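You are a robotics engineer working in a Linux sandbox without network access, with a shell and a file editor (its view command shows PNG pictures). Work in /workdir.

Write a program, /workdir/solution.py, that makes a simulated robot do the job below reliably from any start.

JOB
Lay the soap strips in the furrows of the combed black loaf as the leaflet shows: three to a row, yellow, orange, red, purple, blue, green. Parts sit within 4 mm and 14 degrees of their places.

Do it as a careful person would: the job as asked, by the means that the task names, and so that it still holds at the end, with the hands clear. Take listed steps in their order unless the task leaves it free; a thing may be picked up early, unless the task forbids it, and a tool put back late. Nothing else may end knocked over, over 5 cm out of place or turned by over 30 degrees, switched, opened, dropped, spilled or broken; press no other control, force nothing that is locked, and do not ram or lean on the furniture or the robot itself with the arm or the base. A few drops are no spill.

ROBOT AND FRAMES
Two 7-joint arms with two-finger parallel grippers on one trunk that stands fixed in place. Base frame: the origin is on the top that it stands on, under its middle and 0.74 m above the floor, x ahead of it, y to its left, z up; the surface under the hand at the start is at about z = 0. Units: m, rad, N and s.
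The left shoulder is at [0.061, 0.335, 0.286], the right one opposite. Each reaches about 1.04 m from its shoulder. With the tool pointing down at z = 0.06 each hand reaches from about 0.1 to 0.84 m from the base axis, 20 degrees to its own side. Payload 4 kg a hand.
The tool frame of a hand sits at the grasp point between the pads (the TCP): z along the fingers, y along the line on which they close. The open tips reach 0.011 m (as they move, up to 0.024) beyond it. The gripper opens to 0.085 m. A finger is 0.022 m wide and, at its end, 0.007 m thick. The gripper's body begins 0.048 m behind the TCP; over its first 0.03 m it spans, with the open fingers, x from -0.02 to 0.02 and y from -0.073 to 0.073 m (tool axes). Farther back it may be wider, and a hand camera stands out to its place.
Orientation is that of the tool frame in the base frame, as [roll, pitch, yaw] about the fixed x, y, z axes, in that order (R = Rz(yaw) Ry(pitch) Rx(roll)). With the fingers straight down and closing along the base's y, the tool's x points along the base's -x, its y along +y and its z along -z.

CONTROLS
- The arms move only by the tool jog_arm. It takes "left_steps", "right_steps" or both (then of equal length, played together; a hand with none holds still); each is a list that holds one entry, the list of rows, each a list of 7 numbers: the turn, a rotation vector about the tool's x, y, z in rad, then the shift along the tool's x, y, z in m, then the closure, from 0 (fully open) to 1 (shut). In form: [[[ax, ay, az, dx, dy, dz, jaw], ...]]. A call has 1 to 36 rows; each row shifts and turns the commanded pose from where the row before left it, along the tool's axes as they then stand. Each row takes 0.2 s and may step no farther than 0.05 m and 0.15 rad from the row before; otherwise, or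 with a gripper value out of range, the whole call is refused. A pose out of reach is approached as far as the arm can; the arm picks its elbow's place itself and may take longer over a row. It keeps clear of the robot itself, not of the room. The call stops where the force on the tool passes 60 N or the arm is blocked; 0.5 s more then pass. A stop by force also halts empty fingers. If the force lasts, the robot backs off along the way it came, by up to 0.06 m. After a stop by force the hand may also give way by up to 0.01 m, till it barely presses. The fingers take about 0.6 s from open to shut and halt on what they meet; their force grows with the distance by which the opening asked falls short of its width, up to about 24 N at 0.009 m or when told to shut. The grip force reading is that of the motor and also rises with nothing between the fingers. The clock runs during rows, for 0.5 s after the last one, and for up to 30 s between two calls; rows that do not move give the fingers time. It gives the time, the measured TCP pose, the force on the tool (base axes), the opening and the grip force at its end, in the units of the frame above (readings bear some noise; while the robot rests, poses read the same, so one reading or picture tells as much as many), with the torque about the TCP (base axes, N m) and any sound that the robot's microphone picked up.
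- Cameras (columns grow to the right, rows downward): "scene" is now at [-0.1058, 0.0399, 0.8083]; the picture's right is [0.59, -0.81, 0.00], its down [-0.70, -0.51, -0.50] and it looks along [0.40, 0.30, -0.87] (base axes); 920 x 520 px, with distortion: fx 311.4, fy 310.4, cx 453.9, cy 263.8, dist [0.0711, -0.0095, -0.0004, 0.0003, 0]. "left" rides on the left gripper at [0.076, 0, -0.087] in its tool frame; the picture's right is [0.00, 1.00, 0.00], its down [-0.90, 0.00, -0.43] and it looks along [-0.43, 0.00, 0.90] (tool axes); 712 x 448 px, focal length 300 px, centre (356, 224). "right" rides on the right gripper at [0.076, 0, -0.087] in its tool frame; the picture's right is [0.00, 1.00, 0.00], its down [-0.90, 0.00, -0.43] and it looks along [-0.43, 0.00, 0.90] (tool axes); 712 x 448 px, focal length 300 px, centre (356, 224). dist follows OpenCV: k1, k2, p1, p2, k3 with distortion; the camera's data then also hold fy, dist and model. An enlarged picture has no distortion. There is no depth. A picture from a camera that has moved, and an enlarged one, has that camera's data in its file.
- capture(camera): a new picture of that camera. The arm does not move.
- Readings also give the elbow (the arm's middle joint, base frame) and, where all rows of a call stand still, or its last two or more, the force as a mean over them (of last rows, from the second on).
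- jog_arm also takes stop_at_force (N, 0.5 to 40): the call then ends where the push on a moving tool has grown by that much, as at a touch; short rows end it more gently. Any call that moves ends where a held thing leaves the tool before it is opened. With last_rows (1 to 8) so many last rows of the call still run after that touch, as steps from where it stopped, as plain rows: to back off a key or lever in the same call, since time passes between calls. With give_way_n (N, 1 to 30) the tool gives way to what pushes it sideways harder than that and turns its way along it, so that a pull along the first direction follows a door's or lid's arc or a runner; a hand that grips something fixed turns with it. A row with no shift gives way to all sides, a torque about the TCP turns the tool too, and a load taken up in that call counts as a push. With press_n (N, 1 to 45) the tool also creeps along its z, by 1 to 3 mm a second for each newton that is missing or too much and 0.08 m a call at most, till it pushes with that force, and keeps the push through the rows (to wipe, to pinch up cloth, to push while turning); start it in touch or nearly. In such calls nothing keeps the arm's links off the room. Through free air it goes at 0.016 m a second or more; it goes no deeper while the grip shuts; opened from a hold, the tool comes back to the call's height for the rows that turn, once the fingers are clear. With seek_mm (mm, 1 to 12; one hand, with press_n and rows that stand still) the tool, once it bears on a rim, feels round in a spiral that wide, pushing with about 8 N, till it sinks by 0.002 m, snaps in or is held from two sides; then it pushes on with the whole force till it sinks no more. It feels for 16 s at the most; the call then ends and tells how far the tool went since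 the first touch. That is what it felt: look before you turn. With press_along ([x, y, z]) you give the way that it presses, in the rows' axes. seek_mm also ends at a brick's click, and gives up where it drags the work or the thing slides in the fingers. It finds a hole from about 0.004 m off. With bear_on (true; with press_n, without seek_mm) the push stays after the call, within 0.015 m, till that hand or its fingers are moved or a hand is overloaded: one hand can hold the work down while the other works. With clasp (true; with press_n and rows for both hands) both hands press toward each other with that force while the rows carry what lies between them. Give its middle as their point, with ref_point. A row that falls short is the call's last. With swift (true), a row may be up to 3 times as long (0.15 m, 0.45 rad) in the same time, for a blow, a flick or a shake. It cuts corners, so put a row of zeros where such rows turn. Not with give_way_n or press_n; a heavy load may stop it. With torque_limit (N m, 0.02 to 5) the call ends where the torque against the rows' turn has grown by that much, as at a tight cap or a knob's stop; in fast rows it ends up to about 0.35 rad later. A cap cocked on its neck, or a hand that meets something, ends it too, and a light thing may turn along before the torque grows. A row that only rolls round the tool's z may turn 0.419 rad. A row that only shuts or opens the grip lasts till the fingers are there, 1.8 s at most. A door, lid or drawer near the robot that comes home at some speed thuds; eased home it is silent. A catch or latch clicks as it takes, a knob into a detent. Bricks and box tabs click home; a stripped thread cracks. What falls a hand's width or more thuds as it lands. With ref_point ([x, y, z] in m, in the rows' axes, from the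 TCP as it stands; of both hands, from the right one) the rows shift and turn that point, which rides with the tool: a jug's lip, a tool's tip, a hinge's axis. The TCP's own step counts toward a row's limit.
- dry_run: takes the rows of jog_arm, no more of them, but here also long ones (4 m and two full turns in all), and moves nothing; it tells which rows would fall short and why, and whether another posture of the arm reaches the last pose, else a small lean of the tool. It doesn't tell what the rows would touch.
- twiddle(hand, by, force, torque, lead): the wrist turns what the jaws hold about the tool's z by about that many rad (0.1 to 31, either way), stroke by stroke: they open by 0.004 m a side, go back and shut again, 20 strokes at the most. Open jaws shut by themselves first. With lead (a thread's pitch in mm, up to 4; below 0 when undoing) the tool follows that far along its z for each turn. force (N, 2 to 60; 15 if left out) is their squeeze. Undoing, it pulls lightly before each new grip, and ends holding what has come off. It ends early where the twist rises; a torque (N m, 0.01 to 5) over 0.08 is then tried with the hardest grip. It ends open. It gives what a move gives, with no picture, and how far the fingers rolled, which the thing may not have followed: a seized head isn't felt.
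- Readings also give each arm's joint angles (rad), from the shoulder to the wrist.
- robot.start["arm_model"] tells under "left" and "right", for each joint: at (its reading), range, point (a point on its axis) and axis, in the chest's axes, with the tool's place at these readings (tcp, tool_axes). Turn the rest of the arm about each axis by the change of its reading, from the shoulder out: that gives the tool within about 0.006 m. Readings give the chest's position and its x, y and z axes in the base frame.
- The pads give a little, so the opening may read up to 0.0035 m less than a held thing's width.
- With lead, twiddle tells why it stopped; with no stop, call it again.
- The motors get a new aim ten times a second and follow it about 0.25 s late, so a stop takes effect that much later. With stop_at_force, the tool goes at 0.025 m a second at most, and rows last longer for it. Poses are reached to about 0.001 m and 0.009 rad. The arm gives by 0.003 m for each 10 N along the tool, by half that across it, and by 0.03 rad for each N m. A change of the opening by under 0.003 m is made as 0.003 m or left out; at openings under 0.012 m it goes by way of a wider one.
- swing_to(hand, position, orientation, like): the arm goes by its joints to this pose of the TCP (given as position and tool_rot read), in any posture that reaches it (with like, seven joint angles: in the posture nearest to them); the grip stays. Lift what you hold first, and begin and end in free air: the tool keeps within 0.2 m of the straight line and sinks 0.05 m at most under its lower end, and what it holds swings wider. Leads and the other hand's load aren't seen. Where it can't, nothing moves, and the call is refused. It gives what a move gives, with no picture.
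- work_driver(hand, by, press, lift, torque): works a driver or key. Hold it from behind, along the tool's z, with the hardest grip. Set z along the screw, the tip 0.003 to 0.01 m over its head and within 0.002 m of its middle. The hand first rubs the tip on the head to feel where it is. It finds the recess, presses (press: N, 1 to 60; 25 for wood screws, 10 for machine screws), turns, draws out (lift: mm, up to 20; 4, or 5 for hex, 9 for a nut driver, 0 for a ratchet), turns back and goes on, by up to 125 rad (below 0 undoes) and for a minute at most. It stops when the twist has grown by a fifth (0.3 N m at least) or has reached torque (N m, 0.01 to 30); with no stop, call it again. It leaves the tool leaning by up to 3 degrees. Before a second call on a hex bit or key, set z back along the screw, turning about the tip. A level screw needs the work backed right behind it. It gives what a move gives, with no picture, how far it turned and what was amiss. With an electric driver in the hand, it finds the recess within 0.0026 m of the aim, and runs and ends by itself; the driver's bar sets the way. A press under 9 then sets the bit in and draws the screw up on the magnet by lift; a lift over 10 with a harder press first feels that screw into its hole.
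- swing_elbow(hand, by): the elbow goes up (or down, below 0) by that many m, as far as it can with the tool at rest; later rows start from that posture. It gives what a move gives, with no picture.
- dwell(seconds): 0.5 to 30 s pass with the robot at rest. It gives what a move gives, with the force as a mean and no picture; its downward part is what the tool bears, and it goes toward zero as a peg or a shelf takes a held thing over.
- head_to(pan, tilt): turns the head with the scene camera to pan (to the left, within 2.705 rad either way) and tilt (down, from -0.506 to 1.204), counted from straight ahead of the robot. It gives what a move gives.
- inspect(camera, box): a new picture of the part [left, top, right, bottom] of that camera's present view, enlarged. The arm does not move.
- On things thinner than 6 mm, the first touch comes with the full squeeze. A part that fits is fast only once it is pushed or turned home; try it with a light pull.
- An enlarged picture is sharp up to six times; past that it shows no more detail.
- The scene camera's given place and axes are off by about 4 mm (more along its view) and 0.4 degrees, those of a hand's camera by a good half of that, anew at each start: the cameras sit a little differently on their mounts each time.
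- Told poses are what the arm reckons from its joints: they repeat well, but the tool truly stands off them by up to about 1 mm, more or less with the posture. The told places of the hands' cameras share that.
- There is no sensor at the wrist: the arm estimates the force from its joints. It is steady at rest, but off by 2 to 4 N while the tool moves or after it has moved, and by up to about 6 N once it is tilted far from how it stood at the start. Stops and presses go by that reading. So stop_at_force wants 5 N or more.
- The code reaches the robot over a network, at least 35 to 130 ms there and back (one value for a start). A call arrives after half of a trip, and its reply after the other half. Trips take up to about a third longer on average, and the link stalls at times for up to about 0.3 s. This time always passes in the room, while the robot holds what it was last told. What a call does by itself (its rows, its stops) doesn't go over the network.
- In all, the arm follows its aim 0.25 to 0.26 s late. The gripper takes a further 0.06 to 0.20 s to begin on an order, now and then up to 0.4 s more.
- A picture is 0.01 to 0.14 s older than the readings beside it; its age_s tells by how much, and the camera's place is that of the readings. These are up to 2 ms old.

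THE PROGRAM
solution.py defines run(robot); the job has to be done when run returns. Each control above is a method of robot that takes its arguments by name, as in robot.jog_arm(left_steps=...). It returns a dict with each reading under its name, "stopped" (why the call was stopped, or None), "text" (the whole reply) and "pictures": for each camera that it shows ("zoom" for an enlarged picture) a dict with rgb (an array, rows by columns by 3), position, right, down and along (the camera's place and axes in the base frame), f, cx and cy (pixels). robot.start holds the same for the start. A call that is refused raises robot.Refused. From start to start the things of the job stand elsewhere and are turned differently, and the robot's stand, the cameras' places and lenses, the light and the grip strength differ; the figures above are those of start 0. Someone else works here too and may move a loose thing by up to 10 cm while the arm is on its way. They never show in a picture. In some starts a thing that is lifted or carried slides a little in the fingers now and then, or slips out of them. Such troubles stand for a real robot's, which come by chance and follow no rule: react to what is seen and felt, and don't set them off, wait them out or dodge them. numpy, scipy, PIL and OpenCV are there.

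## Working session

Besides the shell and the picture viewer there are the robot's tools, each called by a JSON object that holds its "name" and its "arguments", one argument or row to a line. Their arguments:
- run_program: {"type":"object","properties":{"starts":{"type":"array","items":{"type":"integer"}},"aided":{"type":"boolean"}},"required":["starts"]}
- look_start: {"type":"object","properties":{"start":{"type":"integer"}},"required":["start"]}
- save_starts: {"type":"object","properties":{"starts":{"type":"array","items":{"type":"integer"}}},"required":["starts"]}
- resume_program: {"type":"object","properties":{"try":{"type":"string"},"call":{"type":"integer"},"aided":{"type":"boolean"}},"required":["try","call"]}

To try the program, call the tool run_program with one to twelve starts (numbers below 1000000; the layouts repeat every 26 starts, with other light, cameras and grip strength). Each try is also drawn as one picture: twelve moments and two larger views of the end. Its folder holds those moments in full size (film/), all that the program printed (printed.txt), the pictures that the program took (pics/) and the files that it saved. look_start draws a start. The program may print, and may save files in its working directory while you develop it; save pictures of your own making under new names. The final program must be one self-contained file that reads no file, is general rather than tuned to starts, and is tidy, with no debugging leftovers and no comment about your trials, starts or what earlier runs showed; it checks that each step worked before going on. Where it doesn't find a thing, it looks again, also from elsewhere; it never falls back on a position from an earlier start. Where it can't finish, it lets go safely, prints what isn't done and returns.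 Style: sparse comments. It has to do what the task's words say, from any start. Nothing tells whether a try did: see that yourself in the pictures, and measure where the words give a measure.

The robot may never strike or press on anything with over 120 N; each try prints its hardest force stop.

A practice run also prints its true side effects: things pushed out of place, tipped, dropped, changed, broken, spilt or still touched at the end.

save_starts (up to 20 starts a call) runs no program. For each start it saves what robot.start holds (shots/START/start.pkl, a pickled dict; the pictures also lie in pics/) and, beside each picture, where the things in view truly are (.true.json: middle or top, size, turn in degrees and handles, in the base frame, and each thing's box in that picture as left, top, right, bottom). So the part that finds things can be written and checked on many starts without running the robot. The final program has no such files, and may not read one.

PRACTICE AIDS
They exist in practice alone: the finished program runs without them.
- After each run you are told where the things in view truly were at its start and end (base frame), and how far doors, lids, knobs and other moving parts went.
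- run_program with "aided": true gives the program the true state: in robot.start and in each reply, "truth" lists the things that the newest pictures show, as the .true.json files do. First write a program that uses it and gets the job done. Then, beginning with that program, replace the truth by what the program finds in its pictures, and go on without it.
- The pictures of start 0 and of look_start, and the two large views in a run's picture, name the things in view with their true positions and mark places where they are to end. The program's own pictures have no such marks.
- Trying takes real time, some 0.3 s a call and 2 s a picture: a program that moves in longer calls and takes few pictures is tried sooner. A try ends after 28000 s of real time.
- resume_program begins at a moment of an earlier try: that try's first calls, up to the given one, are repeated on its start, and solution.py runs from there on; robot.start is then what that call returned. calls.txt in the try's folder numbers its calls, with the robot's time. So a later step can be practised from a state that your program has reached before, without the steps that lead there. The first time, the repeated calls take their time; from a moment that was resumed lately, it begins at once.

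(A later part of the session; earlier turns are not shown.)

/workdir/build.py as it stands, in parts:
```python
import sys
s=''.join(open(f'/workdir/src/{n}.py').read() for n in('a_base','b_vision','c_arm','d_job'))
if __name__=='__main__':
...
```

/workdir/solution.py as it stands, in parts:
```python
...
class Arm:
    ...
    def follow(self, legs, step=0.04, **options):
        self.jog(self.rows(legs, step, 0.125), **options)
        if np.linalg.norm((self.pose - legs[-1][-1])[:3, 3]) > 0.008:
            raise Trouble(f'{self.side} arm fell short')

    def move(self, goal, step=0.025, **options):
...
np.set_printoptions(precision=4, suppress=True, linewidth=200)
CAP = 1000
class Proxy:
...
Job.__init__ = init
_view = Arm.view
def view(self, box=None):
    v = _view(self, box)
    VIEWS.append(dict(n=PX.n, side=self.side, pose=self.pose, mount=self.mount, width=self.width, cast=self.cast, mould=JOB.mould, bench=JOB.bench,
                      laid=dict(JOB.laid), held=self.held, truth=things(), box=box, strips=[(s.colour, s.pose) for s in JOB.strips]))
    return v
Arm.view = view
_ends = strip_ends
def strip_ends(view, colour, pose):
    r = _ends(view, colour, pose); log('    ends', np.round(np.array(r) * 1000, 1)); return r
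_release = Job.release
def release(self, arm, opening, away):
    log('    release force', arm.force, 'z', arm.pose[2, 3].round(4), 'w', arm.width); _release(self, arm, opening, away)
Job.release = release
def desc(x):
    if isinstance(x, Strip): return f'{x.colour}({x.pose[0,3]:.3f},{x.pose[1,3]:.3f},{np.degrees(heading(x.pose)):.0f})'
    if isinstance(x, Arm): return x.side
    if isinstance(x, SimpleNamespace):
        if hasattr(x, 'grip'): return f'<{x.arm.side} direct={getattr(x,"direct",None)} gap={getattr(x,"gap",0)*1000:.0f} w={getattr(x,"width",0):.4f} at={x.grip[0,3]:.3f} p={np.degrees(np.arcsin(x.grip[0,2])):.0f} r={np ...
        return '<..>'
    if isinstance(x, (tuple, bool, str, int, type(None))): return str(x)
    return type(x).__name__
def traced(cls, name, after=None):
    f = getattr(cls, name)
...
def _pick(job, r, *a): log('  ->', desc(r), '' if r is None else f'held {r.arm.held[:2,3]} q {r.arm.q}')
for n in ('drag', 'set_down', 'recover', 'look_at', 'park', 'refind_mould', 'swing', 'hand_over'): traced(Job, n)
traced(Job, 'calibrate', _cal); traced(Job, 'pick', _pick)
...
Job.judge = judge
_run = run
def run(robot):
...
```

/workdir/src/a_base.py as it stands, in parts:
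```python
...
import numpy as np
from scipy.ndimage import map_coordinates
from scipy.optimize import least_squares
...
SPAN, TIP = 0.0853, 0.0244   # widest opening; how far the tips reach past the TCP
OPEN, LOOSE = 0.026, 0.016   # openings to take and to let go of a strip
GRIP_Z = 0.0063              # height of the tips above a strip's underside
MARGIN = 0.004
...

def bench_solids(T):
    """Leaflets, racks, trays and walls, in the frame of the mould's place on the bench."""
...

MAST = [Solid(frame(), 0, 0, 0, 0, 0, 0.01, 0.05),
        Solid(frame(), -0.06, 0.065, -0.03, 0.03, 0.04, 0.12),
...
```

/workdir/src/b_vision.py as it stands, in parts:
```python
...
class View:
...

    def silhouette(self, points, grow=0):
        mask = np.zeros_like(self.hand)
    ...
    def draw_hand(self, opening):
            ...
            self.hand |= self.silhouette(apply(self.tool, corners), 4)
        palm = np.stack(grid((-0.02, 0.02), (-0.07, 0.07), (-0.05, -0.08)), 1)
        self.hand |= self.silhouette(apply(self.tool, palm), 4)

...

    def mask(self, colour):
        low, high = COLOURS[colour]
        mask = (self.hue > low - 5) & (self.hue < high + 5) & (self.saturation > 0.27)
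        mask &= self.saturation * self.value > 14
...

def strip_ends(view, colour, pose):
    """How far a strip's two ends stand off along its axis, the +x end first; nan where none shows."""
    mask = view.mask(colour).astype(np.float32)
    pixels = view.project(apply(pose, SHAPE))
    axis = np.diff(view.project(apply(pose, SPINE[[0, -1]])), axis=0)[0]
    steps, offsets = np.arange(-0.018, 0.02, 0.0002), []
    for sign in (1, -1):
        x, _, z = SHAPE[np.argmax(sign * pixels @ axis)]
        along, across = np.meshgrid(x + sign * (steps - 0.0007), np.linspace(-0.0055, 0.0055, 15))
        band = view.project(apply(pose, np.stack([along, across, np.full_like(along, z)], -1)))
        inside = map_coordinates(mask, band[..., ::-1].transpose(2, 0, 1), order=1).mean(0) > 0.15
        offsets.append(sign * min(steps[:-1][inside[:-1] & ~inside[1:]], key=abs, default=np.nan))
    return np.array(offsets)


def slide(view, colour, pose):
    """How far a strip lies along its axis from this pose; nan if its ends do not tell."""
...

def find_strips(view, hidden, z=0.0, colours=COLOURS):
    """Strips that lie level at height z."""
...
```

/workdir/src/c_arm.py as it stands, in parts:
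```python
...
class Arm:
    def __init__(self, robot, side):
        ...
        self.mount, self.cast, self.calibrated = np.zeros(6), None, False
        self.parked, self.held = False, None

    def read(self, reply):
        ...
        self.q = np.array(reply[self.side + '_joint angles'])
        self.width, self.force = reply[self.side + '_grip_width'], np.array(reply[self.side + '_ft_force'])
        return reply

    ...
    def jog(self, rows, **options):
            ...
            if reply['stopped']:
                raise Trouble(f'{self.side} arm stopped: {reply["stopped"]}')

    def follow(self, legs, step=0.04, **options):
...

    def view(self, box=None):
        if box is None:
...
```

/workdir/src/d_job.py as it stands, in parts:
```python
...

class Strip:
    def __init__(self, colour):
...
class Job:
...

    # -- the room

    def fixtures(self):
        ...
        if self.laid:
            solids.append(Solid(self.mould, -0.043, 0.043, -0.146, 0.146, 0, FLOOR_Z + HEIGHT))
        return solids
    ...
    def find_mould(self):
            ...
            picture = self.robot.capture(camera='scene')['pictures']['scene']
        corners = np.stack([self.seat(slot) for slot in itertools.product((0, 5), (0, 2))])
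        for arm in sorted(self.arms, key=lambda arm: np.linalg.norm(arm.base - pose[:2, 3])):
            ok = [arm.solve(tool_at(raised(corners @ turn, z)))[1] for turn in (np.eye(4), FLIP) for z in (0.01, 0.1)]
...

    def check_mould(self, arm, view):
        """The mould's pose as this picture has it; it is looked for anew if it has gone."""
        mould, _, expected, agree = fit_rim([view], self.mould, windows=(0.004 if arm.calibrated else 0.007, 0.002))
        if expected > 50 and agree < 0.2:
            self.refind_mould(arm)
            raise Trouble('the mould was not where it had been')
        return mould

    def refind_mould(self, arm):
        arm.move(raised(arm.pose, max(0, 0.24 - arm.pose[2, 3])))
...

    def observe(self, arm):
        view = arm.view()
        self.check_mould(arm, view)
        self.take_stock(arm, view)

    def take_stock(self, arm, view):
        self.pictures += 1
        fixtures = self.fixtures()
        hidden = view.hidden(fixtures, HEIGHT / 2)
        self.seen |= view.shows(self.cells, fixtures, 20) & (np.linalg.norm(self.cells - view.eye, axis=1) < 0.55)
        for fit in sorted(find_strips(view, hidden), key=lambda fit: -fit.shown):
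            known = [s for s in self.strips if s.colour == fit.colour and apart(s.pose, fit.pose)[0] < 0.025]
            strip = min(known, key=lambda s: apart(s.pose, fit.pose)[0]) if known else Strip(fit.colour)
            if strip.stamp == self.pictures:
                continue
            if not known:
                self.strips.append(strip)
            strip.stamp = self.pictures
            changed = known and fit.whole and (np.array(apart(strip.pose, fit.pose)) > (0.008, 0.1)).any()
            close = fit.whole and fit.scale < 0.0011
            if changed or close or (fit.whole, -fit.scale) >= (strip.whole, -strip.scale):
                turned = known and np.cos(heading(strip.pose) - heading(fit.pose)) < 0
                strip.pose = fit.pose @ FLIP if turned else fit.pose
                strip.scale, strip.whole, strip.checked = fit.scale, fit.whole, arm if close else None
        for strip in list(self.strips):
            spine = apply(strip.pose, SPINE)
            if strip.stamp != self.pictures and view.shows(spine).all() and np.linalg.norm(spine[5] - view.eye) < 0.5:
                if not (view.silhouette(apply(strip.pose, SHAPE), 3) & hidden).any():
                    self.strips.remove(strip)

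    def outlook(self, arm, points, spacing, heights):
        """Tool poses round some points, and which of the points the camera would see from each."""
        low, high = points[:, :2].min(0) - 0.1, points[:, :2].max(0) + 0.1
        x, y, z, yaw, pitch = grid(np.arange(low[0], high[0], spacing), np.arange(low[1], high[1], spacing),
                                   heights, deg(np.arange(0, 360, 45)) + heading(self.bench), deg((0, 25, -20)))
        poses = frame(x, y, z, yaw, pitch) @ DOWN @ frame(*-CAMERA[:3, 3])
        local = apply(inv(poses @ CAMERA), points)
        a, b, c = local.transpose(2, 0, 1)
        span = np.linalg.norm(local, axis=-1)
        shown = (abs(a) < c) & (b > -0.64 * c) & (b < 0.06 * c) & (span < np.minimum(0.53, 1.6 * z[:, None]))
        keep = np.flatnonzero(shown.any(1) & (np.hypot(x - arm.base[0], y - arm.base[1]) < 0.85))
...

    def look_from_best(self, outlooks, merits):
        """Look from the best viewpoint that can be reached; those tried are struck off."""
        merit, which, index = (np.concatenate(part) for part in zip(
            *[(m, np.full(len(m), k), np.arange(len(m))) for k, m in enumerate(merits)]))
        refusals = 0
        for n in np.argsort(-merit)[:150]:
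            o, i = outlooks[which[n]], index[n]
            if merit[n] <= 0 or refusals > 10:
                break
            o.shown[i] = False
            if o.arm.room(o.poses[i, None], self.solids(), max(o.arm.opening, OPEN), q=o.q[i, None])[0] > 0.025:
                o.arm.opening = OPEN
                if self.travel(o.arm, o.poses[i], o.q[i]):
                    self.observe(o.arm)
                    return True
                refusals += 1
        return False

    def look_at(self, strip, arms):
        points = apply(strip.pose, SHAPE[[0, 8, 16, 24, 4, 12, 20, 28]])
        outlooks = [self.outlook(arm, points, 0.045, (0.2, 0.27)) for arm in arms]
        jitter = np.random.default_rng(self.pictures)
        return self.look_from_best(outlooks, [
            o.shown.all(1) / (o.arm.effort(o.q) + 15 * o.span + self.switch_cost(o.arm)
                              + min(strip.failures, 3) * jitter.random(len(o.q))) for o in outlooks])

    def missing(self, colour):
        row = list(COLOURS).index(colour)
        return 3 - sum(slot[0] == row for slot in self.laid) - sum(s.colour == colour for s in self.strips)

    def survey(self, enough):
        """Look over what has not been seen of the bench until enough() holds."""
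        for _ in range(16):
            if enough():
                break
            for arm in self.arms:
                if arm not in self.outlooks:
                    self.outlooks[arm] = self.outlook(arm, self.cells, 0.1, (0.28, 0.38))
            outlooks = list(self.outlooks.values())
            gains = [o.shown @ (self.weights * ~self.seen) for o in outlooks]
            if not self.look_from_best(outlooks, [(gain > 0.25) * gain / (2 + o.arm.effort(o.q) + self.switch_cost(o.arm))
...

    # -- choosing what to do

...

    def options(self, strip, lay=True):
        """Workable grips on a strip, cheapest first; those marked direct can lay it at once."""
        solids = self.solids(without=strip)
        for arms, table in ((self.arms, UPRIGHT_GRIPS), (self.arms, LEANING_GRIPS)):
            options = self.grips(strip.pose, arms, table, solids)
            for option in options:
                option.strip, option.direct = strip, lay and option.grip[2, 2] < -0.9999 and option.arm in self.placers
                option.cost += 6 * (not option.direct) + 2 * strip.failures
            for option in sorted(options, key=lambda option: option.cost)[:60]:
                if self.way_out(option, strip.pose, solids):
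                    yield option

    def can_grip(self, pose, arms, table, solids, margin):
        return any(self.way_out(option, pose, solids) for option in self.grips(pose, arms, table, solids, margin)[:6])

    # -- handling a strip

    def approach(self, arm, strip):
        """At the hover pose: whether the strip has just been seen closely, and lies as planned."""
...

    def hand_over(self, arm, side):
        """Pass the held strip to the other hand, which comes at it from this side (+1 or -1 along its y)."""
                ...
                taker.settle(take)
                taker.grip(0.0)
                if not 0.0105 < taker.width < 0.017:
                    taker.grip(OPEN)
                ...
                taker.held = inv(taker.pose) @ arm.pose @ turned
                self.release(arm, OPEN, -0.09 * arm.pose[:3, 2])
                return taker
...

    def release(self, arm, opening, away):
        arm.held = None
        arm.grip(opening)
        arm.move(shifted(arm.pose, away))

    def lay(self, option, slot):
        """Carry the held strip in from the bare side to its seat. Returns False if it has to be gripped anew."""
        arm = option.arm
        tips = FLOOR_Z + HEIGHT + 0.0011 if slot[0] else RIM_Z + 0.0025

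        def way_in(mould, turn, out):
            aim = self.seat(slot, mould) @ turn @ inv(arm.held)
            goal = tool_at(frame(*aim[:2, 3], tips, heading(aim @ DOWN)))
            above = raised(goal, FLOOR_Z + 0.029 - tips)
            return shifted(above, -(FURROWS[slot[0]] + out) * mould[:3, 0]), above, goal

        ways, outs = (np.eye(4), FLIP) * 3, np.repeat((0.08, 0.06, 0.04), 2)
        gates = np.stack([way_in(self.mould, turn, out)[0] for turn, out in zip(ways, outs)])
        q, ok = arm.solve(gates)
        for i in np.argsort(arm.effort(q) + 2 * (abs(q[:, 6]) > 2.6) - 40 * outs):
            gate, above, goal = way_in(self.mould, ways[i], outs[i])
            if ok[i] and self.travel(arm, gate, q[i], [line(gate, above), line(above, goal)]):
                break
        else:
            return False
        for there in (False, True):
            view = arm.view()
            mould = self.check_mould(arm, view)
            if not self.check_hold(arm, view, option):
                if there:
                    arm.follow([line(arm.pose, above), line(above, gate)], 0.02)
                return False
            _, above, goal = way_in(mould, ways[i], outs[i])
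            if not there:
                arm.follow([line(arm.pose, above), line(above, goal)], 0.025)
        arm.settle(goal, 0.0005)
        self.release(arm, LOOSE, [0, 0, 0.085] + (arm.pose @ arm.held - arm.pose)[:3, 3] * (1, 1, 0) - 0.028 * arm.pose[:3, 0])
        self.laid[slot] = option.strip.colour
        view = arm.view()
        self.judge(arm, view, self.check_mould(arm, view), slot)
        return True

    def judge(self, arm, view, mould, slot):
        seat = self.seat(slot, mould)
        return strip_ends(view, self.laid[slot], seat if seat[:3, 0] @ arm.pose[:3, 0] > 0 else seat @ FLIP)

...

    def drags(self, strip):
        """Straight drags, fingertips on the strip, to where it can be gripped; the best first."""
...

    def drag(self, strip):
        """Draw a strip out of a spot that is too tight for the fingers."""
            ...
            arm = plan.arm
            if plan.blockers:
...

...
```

```bash
cd /workdir
python - <<'E'
from ed import *
# ---- base
sub('a_base','from scipy.ndimage import map_coordinates','from scipy.ndimage import gaussian_filter, map_coordinates, median_filter')
sub('a_base','''OPEN, LOOSE = 0.026, 0.016   # openings to take and to let go of a strip''','''OPEN, LOOSE = 0.026, 0.016   # openings to take and to let go of a strip
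NARROW = 0.019               # opening to take one off the loaf''')
sub('a_base','''def bench_solids(T):''','''def loaf_solids(T):
    """The loaf's ridges and the rim round them, closer than mould_solids has them."""
    return [Solid(T, -0.058, 0.058, -0.159, 0.159, 0, FLOOR_Z + 0.004)] + mould_solids(T)[2:] + [
        Solid(T, *box, 0, RIM_Z) for s in (-1, 1) for box in (
            (s * RIM_INNER[0], s * 0.058, -0.159, 0.159), (-0.058, 0.058, s * RIM_INNER[1], s * 0.159))]


def bench_solids(T):''')
sub('a_base','''MAST = [''','''def rectangle(half, z):
    return np.stack(grid((-half[0], half[0]), (-half[1], half[1]), z), 1)


MAST = [''')
sub('a_base','''        palm = np.stack(grid((-0.02, 0.02), (-0.07, 0.07), (-0.05, -0.08)), 1)
        self.hand |= self.silhouette(apply(self.tool, palm), 4)''','''        self.hand |= self.silhouette(apply(self.tool, rectangle((0.02, 0.07), (-0.05, -0.08))), 4)''') if 'palm = np.stack' in open('src/a_base.py').read() else None
# ---- vision
sub('b_vision','''        palm = np.stack(grid((-0.02, 0.02), (-0.07, 0.07), (-0.05, -0.08)), 1)
        self.hand |= self.silhouette(apply(self.tool, palm), 4)''','''        self.hand |= self.silhouette(apply(self.tool, rectangle((0.02, 0.07), (-0.05, -0.08))), 4)''')
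sub('b_vision','''    def silhouette(self, points, grow=0):''','''    def sample(self, image, pose, xs, ys, z):
        """An image's values over a grid in a frame, one row for each x."""
        x, y = np.meshgrid(xs, ys, indexing='ij')
        pixels = self.project(apply(pose, np.stack([x, y, np.full_like(x, z)], -1)))
        return map_coordinates(image.astype(np.float32), pixels[..., ::-1].transpose(2, 0, 1), order=1)

    def silhouette(self, points, grow=0):''')
sub('b_vision','''        low, high = COLOURS[colour]
        mask = (self.hue > low - 5)''','''        low, high = COLOURS.get(colour, (-40, 320))
        mask = (self.hue > low - 5)''')
sub('b_vision','def mask(self, colour):','def mask(self, colour=None):')
between('b_vision','def strip_ends','def slide','''def strip_ends(view, colour, pose):
    """How far a strip's two ends stand off along its axis, the +x end first; nan where none shows."""
    mask, pixels = view.mask(colour), view.project(apply(pose, SHAPE))
    axis = np.diff(view.project(apply(pose, SPINE[[0, -1]])), axis=0)[0]
    steps, offsets = np.arange(-0.018, 0.02, 0.0002), []
    for sign in (1, -1):
        x, _, z = SHAPE[np.argmax(sign * pixels @ axis)]
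        # the glossy edge is too pale to count as coloured
        band = view.sample(mask, pose, x + sign * (steps - 0.0007), np.linspace(-0.0055, 0.0055, 15), z)
        inside = band.mean(1) > 0.15
        offsets.append(sign * min(steps[:-1][inside[:-1] & ~inside[1:]], key=abs, default=np.nan))
    return np.array(offsets)


''')
between('b_vision','def find_strips',None,'''def covers(view, colour, pose):
    return view.sample(view.mask(colour), pose, np.linspace(-0.04, 0.04, 41), np.linspace(-0.004, 0.004, 9), 0.011).mean() > 0.55


def posture(view, colour, pose):
    """Which way up a strip lies, from an enlarged picture taken from above.

    Its top is lumpy and its underside flat. So on its side it shows one wavy and one straight
    edge, and its upper face is dappled only when it is upright.
    """
    xs, ys = np.arange(-0.04, 0.04, 0.00025), np.arange(-0.01, 0.01, 0.0001)
    inside = view.sample(view.mask(colour), pose, xs, ys, HEIGHT / 2) > 0.5
    edges = [median_filter(ys[way.argmax(1)], 9) for way in (inside, inside[:, ::-1])]
    waves = np.array([np.abs(e - np.polyval(np.polyfit(xs, e, 1), xs)).mean() for e in edges]) + 1e-6
    face = np.log(30 + view.sample(view.rgb.sum(2), pose, xs, np.arange(-0.004, 0.004, 0.00025), 0.013))
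    dapple = np.percentile(np.abs(gaussian_filter(face, (3, 8)) - gaussian_filter(face, 8)), 75)
    lopsided = waves.max() / waves.min()
    return SimpleNamespace(upright=lopsided < 2 and dapple > 0.015, on_side=lopsided > 2.8,
                           top=np.sign(waves[1] - waves[0] + 1e-9) * pose[:3, 1])


def blobs(view, colour, mask):
    joined = cv2.morphologyEx(mask.astype(np.uint8), cv2.MORPH_CLOSE, np.ones((3, 3), np.uint8))
    _, labels, stats, _ = cv2.connectedComponentsWithStats(joined)
    low, high = COLOURS[colour]
    for label in np.flatnonzero(stats[1:, cv2.CC_STAT_AREA] > 40) + 1:
        blob = (labels == label) & mask
        if low < np.median(view.hue[blob]) <= high:
            yield blob


def footprint(view, blob, z):
    """Rough pose, length and width of what a blob shows, if that lies at height z."""
    flat = view.on_plane(np.argwhere(blob)[:, ::-1].astype(float), z + HEIGHT / 2)[:, :2]
    middle, sides, angle = cv2.minAreaRect(flat.astype(np.float32) * 1000)
    yaw = deg(angle if sides[0] > sides[1] else angle + 90)
    return frame(middle[0] / 1000, middle[1] / 1000, z, yaw), max(sides) / 1000, min(sides) / 1000


def find_strips(view, hidden, tumbled=()):
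    """Strips on the bench. Those of the tumbled colours may lean on something, and so fit less well."""
    found, coloured = [], view.mask()
    for colour in COLOURS:
        mask = view.mask(colour)
        covered = hidden | (cv2.morphologyEx((coloured & ~mask).astype(np.uint8), cv2.MORPH_OPEN, np.ones((5, 5))) > 0)
        for blob in blobs(view, colour, mask & ~hidden):
            rough, length, width = footprint(view, blob, 0)
            if not (0.028 < length < 0.135 and 0.006 < width < 0.045):
                continue
            fit = fit_strip([Outline(view, blob, covered, rough)], rough)
            if fit.error < (0.0025 if colour in tumbled else 0.0012) + 1.2 * fit.scale and fit.filled > 0.5 and fit.ends:
                fit.colour, fit.whole = colour, fit.ends == 2 and fit.shown > 0.85
                found.append(fit)
    return found


def find_astray(views, colour, mould, seats):
    """The pose of a strip that lies on the loaf or its rim, apart from those in the given seats."""
    outlines, rough = [], None
    for view in views:
        hidden = view.hand > 0
        for seat in seats:
            hidden |= view.silhouette(apply(seat, SHAPE), 2)
        if colour == 'red':
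            hidden |= ~view.silhouette(apply(mould, rectangle(np.subtract(RIM_INNER, 0.003), (RIM_Z, RIM_Z))))
        mask = view.mask(colour) & ~hidden & view.silhouette(apply(mould, rectangle((0.09, 0.19), (0.09, 0.12))))
        loaf = view.silhouette(apply(mould, rectangle(RIM_OUTER, (RIM_Z, 0.115))))
        mask = cv2.morphologyEx(mask.astype(np.uint8), cv2.MORPH_OPEN, np.ones((4, 4))) > 0
        blob = max(blobs(view, colour, mask), key=lambda blob: (blob & loaf).sum(), default=mask & False)
        if not (blob & loaf).any() or footprint(view, blob, RIM_Z)[1] < 0.028:
            return None
        rough = footprint(view, blob, FLOOR_Z + 0.004)[0] if rough is None else rough
        outlines.append(Outline(view, blob, hidden, rough))
    fit = fit_strip(outlines, rough)
    return fit.pose if fit.pose[2, 3] > 0.07 and fit.error < 0.004 else None
''')
# ---- arm
sub('c_arm','''        self.width, self.force = reply[self.side + '_grip_width'], np.array(reply[self.side + '_ft_force'])
''','''        self.width = reply[self.side + '_grip_width']
''')
sub('c_arm','self.parked, self.held = False, None','self.parked, self.held, self.load = False, None, None')
sub('c_arm','''                raise Trouble(f'{self.side} arm stopped: {reply["stopped"]}')
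''','''                raise Trouble(f'{self.side} arm {reply["stopped"]}')
            if self.held is not None and self.width < 0.006:
                raise Trouble(f'the strip has slipped from the {self.side} hand')
''')
sub('c_arm','''    def view(self, box=None):''','''    def close_up(self, view, points):
        pixels = view.project(points)
        size = (view.width, view.height)
        return self.view([*(pixels.min(0) - 8).clip(0, size), *(pixels.max(0) + 8).clip(0, size)])

    def view(self, box=None):''')
E
cat > src/d_job.py.new <<'E'
E
rm src/d_job.py.new; grep -B8 -A3 "fell short" runs/023_start8/log.txt | cut -c1-200 | head -14
```

```text
[ 192  267.3] PRINT right arm stopped: stopped in row 5 (right hand): the held thing left the tool; the commanded pose is now the measured one
[ 192  267.3] recover
[ 195  270.8]   now yellow(0.558,-0.277,29) 132
[ 195  270.8] pick yellow(0.558,-0.277,29)
[ 203  277.1]     ends [-0.  -8.4]
[ 204  277.1] STATE yellow 132 w 0.0155 True
[ 205  278.8]   -> <right direct=True gap=30 w=0.0155 at=0.000 p=0 r=0> held [-0.  0.] q [ 0.209  0.641  0.168  1.595 -0.129  0.913  0.518]
[ 205  278.8] hand_over right int64
[ 210  292.2]   hand_over TROUBLE left arm fell short
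[ 210  292.2] PRINT left arm fell short
[ 210  292.2] recover
[ 213  295.6] set_down right
[ 213  295.6] park left
```

```bash
cd /workdir && python - <<'E'
from ed import *
sub('c_arm','''        if np.linalg.norm((self.pose - legs[-1][-1])[:3, 3]) > 0.008:
            raise Trouble(f'{self.side} arm fell short')
''','''        if np.linalg.norm((self.pose - legs[-1][-1])[:3, 3]) > 0.004:
            self.grip(self.opening)
        if np.linalg.norm((self.pose - legs[-1][-1])[:3, 3]) > 0.008:
            raise Trouble(f'{self.side} arm fell short')
''')
between('d_job','class Strip:','    # -- the room','''SLOTS = list(itertools.product(range(6), range(3)))


def colour_of(slot):
    return list(COLOURS)[slot[0]]


class Strip:
    def __init__(self, colour, tumbled):
        self.colour, self.tumbled = colour, tumbled
        self.pose, self.scale, self.whole = None, np.inf, False
        self.stamp, self.checked, self.failures = -1, False, 0


class Job:
    def __init__(self, robot):
        self.robot = robot
        self.arms = [Arm(robot, 'left'), Arm(robot, 'right')]
        self.mould = self.bench = None
        self.strips, self.laid, self.placers = [], set(), []
        self.tumbled = set()   # colours whose latest strip to leave a hand may lie the wrong way up
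        self.cells = self.seen = self.weights = None
        self.outlooks, self.pictures = {}, 0
        self.wary = True

''')
between('d_job','    def check_mould','    def refind_mould','''    def check_mould(self, arm, view):
        """The mould's pose as this picture has it; it is looked for anew if it has gone."""
        mould, _, expected, agree = fit_rim([view], self.mould, windows=(0.004 if arm.calibrated else 0.007, 0.002))
        if expected > 80 and agree < 0.2:
            self.refind_mould(arm)
            raise Trouble('the mould was not where it had been')
        return mould

''')
between('d_job','    def observe','    def outlook','''    def observe(self, arm):
        view = arm.view()
        self.check_mould(arm, view)
        self.take_stock(arm, view)
        return view

    def take_stock(self, arm, view):
        self.pictures += 1
        screens = self.fixtures() + self.other(arm).body()
        if arm.held is not None:
            screens.append(strip_solid(arm.pose @ arm.held))
        hidden = view.hidden(screens, HEIGHT / 2)
        self.seen |= view.shows(self.cells, screens, 20) & (np.linalg.norm(self.cells - view.eye, axis=1) < 0.55)
        for fit in sorted(find_strips(view, hidden, self.tumbled), key=lambda fit: -fit.shown):
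            known = [s for s in self.strips if s.colour == fit.colour and apart(s.pose, fit.pose)[0] < 0.025]
            strip = min(known, key=lambda s: apart(s.pose, fit.pose)[0], default=Strip(fit.colour, fit.colour in self.tumbled))
            if strip.stamp == self.pictures:
                continue
            if not known:
                self.strips.append(strip)
            strip.stamp = self.pictures
            changed = known and fit.whole and (np.array(apart(strip.pose, fit.pose)) > (0.008, 0.1)).any()
            close = fit.scale < 0.0011 and (fit.whole or strip.failures > 1 and fit.shown > 0.5)
            if changed or close or (fit.whole, -fit.scale) >= (strip.whole, -strip.scale):
                turned = known and np.cos(heading(strip.pose) - heading(fit.pose)) < 0
                strip.pose = fit.pose @ FLIP if turned else fit.pose
                strip.scale, strip.whole, strip.checked = fit.scale, fit.whole, close
        for strip in list(self.strips):
            spine = apply(strip.pose, SPINE)
            if strip.stamp != self.pictures and view.shows(spine).all() and np.linalg.norm(spine[5] - view.eye) < 0.5:
                if not (view.silhouette(apply(strip.pose, SHAPE), 3) & hidden).any():
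                    self.forget(strip)

    def forget(self, strip):
        self.strips.remove(strip)
        self.doubt(strip.pose, 0.16)

    def doubt(self, pose, radius):
        self.seen &= np.linalg.norm(self.cells[:, :2] - pose[:2, 3], axis=1) > radius
        self.outlooks = {}

''')
between('d_job','    def look_from_best','    # -- choosing what to do','''    def look_from_best(self, outlooks, merits):
        """The picture from the best viewpoint that can be reached; those tried are struck off."""
        merit, which, index = (np.concatenate(part) for part in zip(
            *[(m, np.full(len(m), k), np.arange(len(m))) for k, m in enumerate(merits)]))
        refusals = 0
        for n in np.argsort(-merit)[:150]:
            o, i = outlooks[which[n]], index[n]
            if merit[n] <= 0 or refusals > 10:
                break
            o.shown[i] = False
            if o.arm.room(o.poses[i, None], self.solids(), OPEN, o.arm.held, o.q[i, None])[0] > 0.025:
                o.arm.opening = OPEN if o.arm.held is None else 0.0
                if self.travel(o.arm, o.poses[i], o.q[i]):
                    return self.observe(o.arm)
                refusals += 1
        return None

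    def look_at(self, strip, arm):
        points = apply(strip.pose, SHAPE[[0, 8, 16, 24, 4, 12, 20, 28]])
        outlooks = [self.outlook(a, points, 0.045, (0.2, 0.27)) for a in (arm, self.other(arm))]
        jitter = np.random.default_rng(self.pictures)
        self.look_from_best(outlooks, [
            o.shown.mean(1) ** 8 / (o.arm.effort(o.q) + 15 * o.span + self.switch_cost(o.arm) + 4 * (o.arm is not arm)
                                    + min(strip.failures, 3) * jitter.random(len(o.q))) for o in outlooks])
        strip.failures += not strip.checked

    def missing(self, colour):
        return 3 - sum(colour_of(slot) == colour for slot in self.laid) - sum(s.colour == colour for s in self.strips)

    def look_further(self):
        """Look at a part of the bench that has not been seen; whether there was one."""
        arms = [arm for arm in self.arms if arm.held is not None] or self.arms
        for arm in arms:
            if arm not in self.outlooks:
                self.outlooks[arm] = self.outlook(arm, self.cells, 0.1, (0.28, 0.38))
        outlooks = [self.outlooks[arm] for arm in arms]
        gains = [o.shown @ (self.weights * ~self.seen) for o in outlooks]
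        return self.look_from_best(outlooks, [(gain > 0.25) * gain / (2 + o.arm.effort(o.q) + self.switch_cost(o.arm))
                                              for o, gain in zip(outlooks, gains)]) is not None

    def survey(self, enough):
        for _ in range(16):
            if enough() or not self.look_further():
                break
        return enough()

''')
between('d_job','    def options','    def can_grip','''    def options(self, strip, lay=True):
        """Workable grips on a strip, cheapest first; those marked direct can lay it at once."""
        solids = self.solids(without=strip)
        for table in (UPRIGHT_GRIPS, LEANING_GRIPS):
            options = self.grips(strip.pose, self.arms, table, solids)
            for option in options:
                option.level = lay and option.grip[2, 2] < -0.9999
                option.direct = option.level and option.arm in self.placers
                option.cost += 6 * (not option.direct) + 2 * strip.failures
            jitter = np.random.default_rng(strip.failures).random(len(options)) * 2 * min(strip.failures, 4)
            for i in np.argsort([option.cost for option in options] + jitter)[:60]:
                if self.way_out(options[i], strip.pose, solids):
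                    yield options[i]

''')
between('d_job','    def approach','    def hand_over','''    def screened(self, strip, tool):
        eye = (tool @ CAMERA)[:3, 3]
        return any(s.blocks(eye, apply(strip.pose, SHAPE) - eye, 0.005).any() for s in self.fixtures())

    def lower(self, arm, goal, away, guarded):
        """Go down a straight way, feeling for contact over the last part."""
        if guarded < away[2]:
            arm.move(shifted(goal, away * guarded / away[2]))
        arm.move(goal, 0.01, stop_at_force=10)

    def close_on(self, arm, strip, held):
        arm.grip(0.0)
        if not 0.0105 < arm.width < 0.018:
            raise Trouble(f'the fingers found no {strip.colour} strip between them')
        arm.held, arm.load = held if held[0, 0] > 0 else held @ FLIP, strip

    def release(self, arm, opening, away):
        arm.held = None
        self.tumbled = self.tumbled - {arm.load.colour} | ({arm.load.colour} if arm.load.tumbled else set())
        arm.grip(opening)
        arm.move(shifted(arm.pose, away))

    def pick(self, strip, lay=True):
        """Take up a strip. Returns the grip used, or None if things have to be planned anew."""
        for option in itertools.islice(self.options(strip, lay), 14):
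            arm, screened = option.arm, self.screened(strip, option.hover)
            if screened and not strip.checked:
                return self.look_at(strip, arm)
            arm.opening = OPEN
            if self.travel(arm, option.hover, option.q_hover, [line(option.hover, strip.pose @ option.grip)]):
                break
        else:
            return self.drag(strip)
        planned, view = strip.pose, self.observe(arm)
        if strip not in self.strips or (np.array(apart(planned, strip.pose)) > (0.006, 0.09)).any():
            return None
        if not strip.checked:
            return self.look_at(strip, arm)
        option.posture = None
        if strip.tumbled and option.level and not screened:
            option.posture = posture(arm.close_up(view, apply(strip.pose, SHAPE)), strip.colour, strip.pose)
        goal, solids = strip.pose @ option.grip, self.solids(without=strip)
        gap = arm.room(line(goal, shifted(goal, option.away))[::3], solids, OPEN).min()
        strip.failures += 1
        if gap < MARGIN - 0.001:
            return None
        for other in self.strips:
            other.checked = False
        if gap < 0.012:
            arm.move(shifted(goal, option.away))
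        self.lower(arm, goal, option.away, 0.02 if gap > 0.012 else 0.07)
        arm.settle(goal, 0.0008)
        self.close_on(arm, strip, option.held)
        self.strips.remove(strip)
        option.width = arm.width
        if arm.width > 0.0138:
            strip.tumbled = True
        elif option.posture and option.posture.upright:
            strip.tumbled = False
        option.direct = option.direct and not strip.tumbled and self.measure_hold(arm)
        arm.move(shifted(arm.pose, option.away))
        return option

    def measure_hold(self, arm):
        """Measure how the strip sits in the fingers, still on the bench; whether it can be laid so."""
        view, lying = arm.view(), arm.pose @ arm.held
        lying[2, 3] = 0
        mask = view.mask(arm.load.colour) & view.silhouette(apply(lying, SHAPE * (1.2, 1.4, 1)))
        front, rear = strip_ends(view, arm.load.colour, lying)
        if mask.sum() < 300 or not abs(front - rear) < 0.003:
            return not self.wary
        fit = fit_strip([Outline(view, mask, np.zeros_like(mask), lying)], lying)
        arm.held = inv(arm.pose) @ lying @ frame((front + rear) / 2, (inv(lying) @ fit.pose)[1, 3])
        return True

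    def check_hold(self, arm, view, width):
        """Follow a slide of the strip along the fingers; whether it is still held well enough to lay."""
        along = slide(view, arm.load.colour, arm.pose @ arm.held)
        if abs(along) > 0.0012:
            arm.held = arm.held @ frame(along)
        return abs(arm.width - width) < 0.0006 and not (self.wary and np.isnan(along))

    def turn_over(self, option):
        """Give the held strip a quarter turn toward upright, and put it down."""
        arm = option.arm
        taker = self.hand_over(arm, np.sign(option.posture.top @ (arm.pose @ arm.held)[:3, 1]))
        taker.load.tumbled = not (option.posture.on_side and 0.014 < option.width < 0.0151)
        self.set_down(taker)

''')
between('d_job','''                taker.grip(0.0)
''','''                self.release(arm, OPEN, -0.09''','''                self.close_on(taker, arm.load, inv(taker.pose) @ arm.pose @ turned)
''')
between('d_job','    def release(self, arm, opening, away):\n        arm.held = None\n        arm.grip','    def drags','''    def lay(self, option, slot):
        """Carry the held strip in from the bare side to its seat. Returns False if it has to be gripped anew."""
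        arm = option.arm
        tips = FLOOR_Z + HEIGHT + 0.0011 if slot[0] else RIM_Z + 0.0025

        def way_in(mould, turn, out):
            aim = self.seat(slot, mould) @ turn @ inv(arm.held)
            goal = tool_at(frame(*aim[:2, 3], tips, heading(aim @ DOWN)))
            above = raised(goal, FLOOR_Z + 0.029 - tips)
            return shifted(above, -(FURROWS[slot[0]] + out) * mould[:3, 0]), above, goal

        ways, outs = (np.eye(4), FLIP) * 3, np.repeat((0.08, 0.06, 0.04), 2)
        gates = np.stack([way_in(self.mould, turn, out)[0] for turn, out in zip(ways, outs)])
        q, ok = arm.solve(gates)
        for i in np.argsort(arm.effort(q) + 2 * (abs(q[:, 6]) > 2.6) - 40 * outs):
            gate, above, goal = way_in(self.mould, ways[i], outs[i])
            if ok[i] and self.travel(arm, gate, q[i], [line(gate, above), line(above, goal)]):
                break
        else:
            return False
        view = arm.view()
        mould = self.check_mould(arm, view)
        if self.wary and apart(self.seat(slot, mould), self.seat(slot))[0] > 0.0025:
            arm.calibrated = False
        if not (arm.calibrated and self.check_hold(arm, view, option.width)):
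            return False
        _, above, goal = way_in(mould, ways[i], outs[i])
        arm.follow([line(arm.pose, above), line(above, goal)], 0.025)
        if not self.check_hold(arm, arm.view(), option.width):
            arm.follow([line(arm.pose, above), line(above, gate)], 0.02)
            return False
        arm.settle(way_in(mould, ways[i], outs[i])[2], 0.0005)
        self.release(arm, LOOSE, [0, 0, 0.085] + (arm.pose @ arm.held - arm.pose)[:3, 3] * (1, 1, 0) - 0.028 * arm.pose[:3, 0])
        if not self.seat_well(arm, slot, self.seat(slot, mould)):
            self.tidy_loaf()
        return True

    def spots(self, arm, solids, fussy):
        """Free places for the held strip, with the way down to them; if fussy, only those good to lay it from."""
        cell, yaw = grid(np.flatnonzero(self.seen), deg(np.arange(0, 360, 30)))
        spots = frame(*self.cells[cell, :2].T, 0, yaw)
        free = clearance(apply(spots, SPINE), 0, solids, 0.04)
        unknown = np.linalg.norm(self.cells[:, None] - self.cells[~self.seen], axis=-1).min(1, initial=1)
        keep = (free > 0.022) & (unknown[cell] > 0.05) & ((self.weights[cell] > 0.5) | (not fussy))
        spots, free, grip = spots[keep], free[keep], inv(arm.held)
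        q, ok = arm.solve(spots @ grip)
        cost = 0.5 * arm.effort(q) + 3 * np.linalg.norm(spots[:, :2, 3] - self.mould[:2, 3], axis=1) - 60 * free
        for i in np.flatnonzero(ok)[np.argsort(cost[ok])][:250]:
            way = SimpleNamespace(arm=arm, grip=grip, q=q[i], goal=raised(spots[i] @ grip, 0.001))
            if arm.room(spots[i, None] @ grip, solids, OPEN, q=q[i, None])[0] < 0.008:
                continue
            grips = self.grips(spots[i], self.placers, PLAIN_GRIPS, solids, 0.012) if fussy else ()
            if (not fussy or any(abs(o.q[6]) < 2.7 and o.q[5] > 0.35 for o in grips)) and self.way_out(way, spots[i], solids):
                yield way

    def set_down(self, arm, keep_clear=()):
        """Put the held strip on a free spot of the bench."""
        for fussy in (True, True, True, False, False):
            for way in itertools.islice(self.spots(arm, self.solids() + list(keep_clear), fussy), 6):
                if self.travel(arm, way.hover, way.q_hover, [line(way.hover, way.goal)]):
                    self.lower(arm, way.goal, way.away, 0.02)
                    self.release(arm, OPEN, way.away)
                    self.observe(arm)
                    return
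            if not self.look_further() and not fussy:
                self.park(arm)
        raise Trouble('there is no free spot to put a strip down')

''')
between('d_job','    def drag(self',None,'''    def drag(self, strip):
        """Draw a strip out of a spot that is too tight for the fingers."""
        for plan in itertools.islice(self.drags(strip), 40):
            arm = plan.arm
            if plan.blockers:
                option = self.pick(plan.blockers[0], lay=False)
                return option and self.set_down(option.arm, plan.lane)
            if not strip.checked:
                return self.look_at(strip, arm)
            arm.opening = 0.0
            if self.travel(arm, plan.legs[0][0], plan.q, plan.legs):
                break
        else:
            strip.failures += 1
            self.look_at(strip, self.placers[0])
            raise Trouble(f'a {strip.colour} strip lies out of reach')
        planned = strip.pose
        self.observe(arm)
        if strip in self.strips and apart(planned, strip.pose)[0] < 0.003:
            self.stroke(arm, plan.legs[0][-1], plan.move, 0.13)
            strip.pose, strip.checked, strip.whole = plan.goal, False, False
            self.observe(arm)

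    def stroke(self, arm, touch, move, height):
        """Press the shut fingertips on a strip, draw it along slowly and go up again."""
        self.lower(arm, raised(touch, 0.007), np.array([0, 0, height - 0.007]), 0.7 * height)
        arm.follow([line(arm.pose, touch), line(touch, shifted(touch, move))], 0.003)
        arm.move(raised(shifted(touch, move), height), 0.02)

    # -- the strips on the loaf

    def hover_over(self, pose):
        """Bring a hand over a strip on the loaf, ready to look at it, press on it or grip it."""
        hovers = tool_at(frame(*pose[:2, 3], pose[2, 3] + 0.1, heading(pose) + np.array([0, np.pi])))
        for arm in sorted(self.placers, key=lambda arm: (not arm.calibrated, self.switch_cost(arm))):
            q, ok = arm.solve(hovers)
            for i in np.argsort(arm.effort(q)):
                arm.opening = NARROW
                if ok[i] and self.travel(arm, hovers[i], q[i], [line(hovers[i], raised(hovers[i], -0.09))]):
                    return arm
        raise Trouble('a strip on the loaf is out of reach')

    def shove(self, arm, pose, move):
        arm.grip(0.0)
        self.stroke(arm, tool_at(frame(*pose[:2, 3], pose[2, 3] + HEIGHT - 0.003, heading(arm.pose @ DOWN))), move, 0.085)
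        arm.grip(NARROW)

    def seat_well(self, arm, slot, seat):
        """With a hand over it: see that a strip lies in its seat, and draw it along the furrow if need be."""
        seat = seat if seat[:3, 0] @ arm.pose[:3, 0] > 0 else seat @ FLIP
        for nudges in range(3):
            view = arm.view()
            self.check_mould(arm, view)
            if not covers(view, colour_of(slot), seat):
                self.laid.discard(slot)
                return False
            self.laid.add(slot)
            ends = strip_ends(view, colour_of(slot), seat)
            off = min(ends[np.isfinite(ends)], key=abs, default=0)
            if abs(off) < 0.0028 or nudges == 2:
                return True
            self.shove(arm, seat @ frame(off), -off * seat[:3, 0])

    def overlook(self):
        """Two pictures of the whole loaf, taken well apart."""
        points = apply(self.mould, rectangle((0.06, 0.15), 0.114))
        outlooks = [self.outlook(arm, points, 0.05, (0.32, 0.38)) for arm in self.placers if arm.calibrated] or \\
                   [self.outlook(self.placers[0], points, 0.05, (0.32, 0.38))]
        views = []
        for _ in range(2):
            spread = [np.all([abs(((o.poses @ CAMERA)[:, :3, 3] - v.eye) @ self.mould[:3, 0]) > 0.09 for v in views], 0)
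                      for o in outlooks]
            views.append(self.look_from_best(outlooks, [
                o.shown.all(1) * far / (o.arm.effort(o.q) + 15 * o.span + 3 * self.switch_cost(o.arm))
                for o, far in zip(outlooks, spread)]))
            if views[-1] is None:
                raise Trouble('the loaf cannot be looked over')
        return views

    def tidy_loaf(self):
        """Check the strips that were laid, and deal with any that lies astray on the loaf."""
        for attempt in range(8):
            views = self.overlook()
            self.laid = {slot for slot in self.laid if any(covers(v, colour_of(slot), self.seat(slot)) for v in views)}
            for colour in (c for c in COLOURS if self.missing(c) > 0):
                seats = {slot: self.seat(slot) for slot in SLOTS if colour_of(slot) == colour}
                pose = find_astray(views, colour, self.mould, [seats[slot] for slot in seats if slot in self.laid])
                if pose is not None:
                    break
            else:
                return
            arm = self.hover_over(pose)
            for slot in set(seats) - self.laid:
                off = inv(seats[slot]) @ pose
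                if (np.abs(off[:3, 3]) < (0.015, 0.004, 0.009)).all() and apart(pose, seats[slot])[1] < 0.08:
                    lying = seats[slot] @ frame(off[0, 3])
                    if posture(arm.close_up(arm.view(), apply(lying, SHAPE)), colour, lying).upright:
                        if self.seat_well(arm, slot, seats[slot]):
                            break
            else:
                if attempt % 3 == 2 or not self.retrieve(arm, Strip(colour, True), pose):
                    bare = [FURROWS[row] for row in range(6) if not any(slot[0] == row for slot in self.laid)]
                    across = np.mean(bare or FURROWS[-1]) - (inv(self.mould) @ pose)[0, 3]
                    self.shove(arm, pose, np.copysign(0.016, across - 1e-6) * self.mould[:3, 0])

    def retrieve(self, arm, strip, pose):
        """Take a strip off the loaf to the bench; whether the fingers had room for that."""
        solids = loaf_solids(self.mould) + bench_solids(self.bench) + [
            capsule(*apply(self.seat(slot), SPINE[[0, -1]] * (1, 1, 1.1)), WIDTH / 2) for slot in self.laid]
        offset, z = grid((0, -0.015, 0.015, -0.03, 0.03), (GRIP_Z, 0.0075, 0.009))
        goals = tool_at(frame(*apply(pose, np.c_[offset, 0 * z, z]).T, heading(arm.pose @ DOWN)))
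        room = arm.room(goals, solids, NARROW)
        best = np.argmax(room.clip(max=0.002) - 0.02 * abs(offset) - 0.4 * z)
        if room[best] < -0.001:
            return False
        try:
            self.lower(arm, goals[best], np.array([0, 0, 0.09]), 0.03)
            arm.settle(goals[best], 0.0008)
        except Trouble:
            arm.move(raised(arm.pose, 0.001))
        try:
            self.close_on(arm, strip, inv(arm.pose) @ pose)
        except Trouble:
            arm.grip(NARROW)
        arm.move(raised(arm.pose, 0.08), 0.015)
        if arm.held is not None:
            self.set_down(arm)
        return True

    # -- the whole job

    def recover(self):
        """After trouble: draw the hands back, put down what they hold, and find what has fallen."""
        reply = self.robot.dwell(seconds=0.5)
        busy = [arm for arm in self.arms if not arm.parked or arm.held is not None]
        for arm in busy:
            arm.read(reply)
            if arm.held is not None and (arm.width < 0.006 or arm.pose[2, 3] < 0.06):
                self.tumbled.add(arm.load.colour)
                self.falls.append((arm.load.colour, arm.pose))
                arm.held = None
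        for arm in sorted(busy, key=lambda arm: arm.held is not None):
            if arm.held is None:
                arm.grip(OPEN if arm.width < 0.005 or arm.pose[2, 3] < 0.1 else arm.width + 0.004)
            if arm.pose[2, 3] < 0.17 or len(busy) > 1:
                arm.move(shifted(arm.pose, -0.08 * arm.pose[:3, 2]), 0.015)
        if self.cells is None:
            return
        for arm in busy:
            if arm.held is not None:
                self.set_down(arm)
        if busy and not busy[0].parked:
            self.observe(busy[0])

    def find_fallen(self):
        while self.falls:
            colour, where = self.falls.pop()
            if self.missing(colour) > 0:
                self.doubt(where, 0.25)
            if clearance(where[None, None, :3, 3] * (1, 1, 0), 0, mould_solids(self.mould), 0.1)[0] < 0.06:
                self.tidy_loaf()
            self.survey(lambda: self.missing(colour) <= 0)

    def attempt(self, step, *args):
        """Do a step; if it fails, get back to a safe state. Returns whether it ran through."""
        try:
            step(*args)
            return True
        except Exception as trouble:
            print(trouble)
        for _ in range(4):
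            try:
                self.recover()
                break
            except Exception as trouble:
                print(trouble)
        return False

    def search(self, colour):
        def enough():
            return any(s.colour == colour for s in self.strips)
        if not self.survey(enough):
            self.tidy_loaf()
        if not enough() and self.missing(colour) > 0:
            self.seen[:], self.outlooks = False, {}
        return self.survey(enough) if self.missing(colour) > 0 else enough()

    def advance(self, slot):
        """One step toward filling a slot."""
        self.find_fallen()
        for strip in [s for s in self.strips if s.failures > 6]:
            self.forget(strip)
        if slot in self.laid:
            return
        if not self.search(colour_of(slot)):
            self.searches += 1
            return
        strip = min((s for s in self.strips if s.colour == colour_of(slot)),
                    key=lambda s: next((o.cost for o in self.options(s)), 20 + 2 * s.failures))
        best = next(self.options(strip), None)
        if best and best.direct and not best.arm.calibrated:
            self.calibrate(best.arm)
        option = self.pick(strip)
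        if option and strip.tumbled and option.posture:
            self.turn_over(option)
        elif option and not (option.direct and option.arm.calibrated and self.lay(option, slot)):
            self.regrips += option.level and not strip.tumbled
            self.set_down(option.arm)

    def fill(self, slot):
        self.searches = self.regrips = 0
        for _ in range(30):
            if slot in self.laid or self.searches > 1:
                break
            self.attempt(self.advance, slot)

    def free_stuck(self):
        for _ in range(12):
            stuck = [s for s in self.strips if s.failures < 4 and not any(self.options(s))]
            if not stuck:
                break
            self.attempt(self.drag, stuck[0])

    def work(self):
        if not any(self.attempt(self.find_mould) for _ in range(3)):
            return
        self.attempt(self.survey, lambda: all(self.missing(colour) <= 0 for colour in COLOURS))
        self.free_stuck()
        for _ in range(2):
            for slot in SLOTS:
                self.fill(slot)
            self.attempt(self.tidy_loaf)
            if len(self.laid) == len(SLOTS):
                break


def run(robot):
    job = Job(robot)
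    job.work()
    for arm in job.arms:
        if arm.held is not None:
            job.attempt(job.set_down, arm)
        if not arm.parked:
            job.attempt(job.park, arm)
    for slot in sorted(set(SLOTS) - job.laid):
        print(f'not done: {colour_of(slot)} strip {slot[1] + 1} is not in its furrow')
''')
sub('d_job','''        self.wary = True
''','''        self.falls, self.searches, self.regrips = [], 0, 0

    @property
    def wary(self):
        """Whether a hold that cannot be measured well is still worth a new grip."""
        return self.regrips < 3
''')
sub('d_job','''        corners = np.stack([self.seat(slot) for slot in itertools.product((0, 5), (0, 2))])
''','''        corners, self.placers = np.stack([self.seat(slot) for slot in itertools.product((0, 5), (0, 2))]), []
''')
sub('d_job','''            solids.append(Solid(self.mould, -0.043, 0.043''','''            solids.append(Solid(self.mould, -0.043, 0.043''')
between('dev','_view = Arm.view','def desc','''_view = Arm.view
def view(self, box=None):
    v = _view(self, box)
    VIEWS.append(dict(n=PX.n, side=self.side, pose=self.pose, mount=self.mount, width=self.width, cast=self.cast, mould=JOB.mould, bench=JOB.bench,
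                      laid=set(JOB.laid), held=self.held, truth=things(), box=box, strips=[(s.colour, s.pose) for s in JOB.strips]))
    return v
Arm.view = view
_ends = strip_ends
def strip_ends(view, colour, pose):
    r = _ends(view, colour, pose); log('    ends', np.round(np.array(r) * 1000, 1)); return r
def near(colour, pose, d=.03):
    T = [t for t in things() if t['name'].startswith(colour) and np.linalg.norm(t['centre'][:2] - pose[:2, 3]) < d]
    if not T: return ''
    t = min(T, key=lambda t: np.linalg.norm(t['centre'][:2] - pose[:2, 3]))
    return f"true {np.round((t['centre'][:2] - pose[:2,3])*1000,1)} z {t['centre'][2]} yaw {t['yaw']} tilt {t.get('tilt')}"
_posture = posture
def posture(view, colour, pose):
    r = _posture(view, colour, pose); log('  POSTURE', r.upright, r.on_side, near(colour, pose)); return r
_astray = find_astray
def find_astray(views, colour, mould, seats):
    r = _astray(views, colour, mould, seats)
    log('  ASTRAY', colour, None if r is None else ((inv(mould) @ r)[:3, 3], np.degrees(heading(r)).round(), near(colour, r))); return r
''')
between('dev',"for n in ('drag'",'_run = run','''for n in ('drag', 'set_down', 'recover', 'look_at', 'park', 'refind_mould', 'swing', 'turn_over', 'tidy_loaf', 'shove', 'retrieve', 'forget'): traced(Job, n)
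traced(Job, 'calibrate', _cal); traced(Job, 'pick', _pick)
traced(Job, 'lay', lambda job, r, *a: None if r else log('  -> REFUSED'))
_survey = Job.survey
def survey(self, enough):
    if enough(): return True
    log('survey'); r = _survey(self, enough); _sur(self, r); return r
Job.survey = survey
_sw = Job.seat_well
def seat_well(self, arm, slot, seat):
    r = _sw(self, arm, slot, seat); log('  judge', slot, r, near(colour_of(slot), seat, .04)); return r
Job.seat_well = seat_well
_attempt = Job.attempt
def attempt(self, step, *args):
    def guarded(*a):
        try: return step(*a)
        except Trouble: raise
        except Exception: log('BUG', _tb.format_exc()[-700:]); raise
    return _attempt(self, guarded, *args)
Job.attempt = attempt
''')
sub('dev',"CAP = 1000","CAP = 1300")
E
python build.py dev && python -m pyflakes solution.py 2>/dev/null | head; python -c "
import ast;ast.parse(open('/workdir/solution.py').read())"; grep -n "hand_over" -A42 src/d_job.py | sed -n '/def hand_over/,$p' | tail -22; python tp.py 2 8 | cut -c1-200
```

```text
459-        for i in order[:300]:
460-            give, take = gives[i // 2], takes[i]
461-            ways = [(a, np.stack([T, T @ back]), *a.solve(np.stack([T, T @ back]), seed))
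462-                    for a, T, seed in ((arm, give, q[i]), (taker, take, q_take[i]))]
463-            if not all(ok.all() and a.room(poses, solids, OPEN, q=joints).min() > 0.025 for a, poses, joints, ok in ways):
464-                continue
465-            tries += 1
466-            taker.opening = OPEN
467-            if tries > 6:
468-                break
469-            if (self.travel(arm, give, q[i], [line(give, give @ back)])
470-                    and self.go(taker, take @ back, q_take[i], [line(take @ back, take)])):
471-                take = arm.pose @ turned @ grip[i % 2]
472-                taker.move(take, 0.015)
473-                taker.settle(take)
474-                self.close_on(taker, arm.load, inv(taker.pose) @ arm.pose @ turned)
475-                self.release(arm, OPEN, -0.09 * arm.pose[:3, 2])
476-                return taker
477-        raise Trouble('the hands cannot meet')
478-
479-    def lay(self, option, slot):
480-        """Carry the held strip in from the bare side to its seat. Returns False if it has to be gripped anew."""Traceback (most recent call last):
  File "/workdir/tp.py", line 17, in <module>
    job=setup(s); t0=time.time(); out=[]
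  File "/workdir/tp.py", line 13, in setup
    t=Strip(c); t.pose=frame(x,y,0,deg(a)); job.strips.append(t)
TypeError: Strip.__init__() missing 1 required positional argument: 'tumbled'
```

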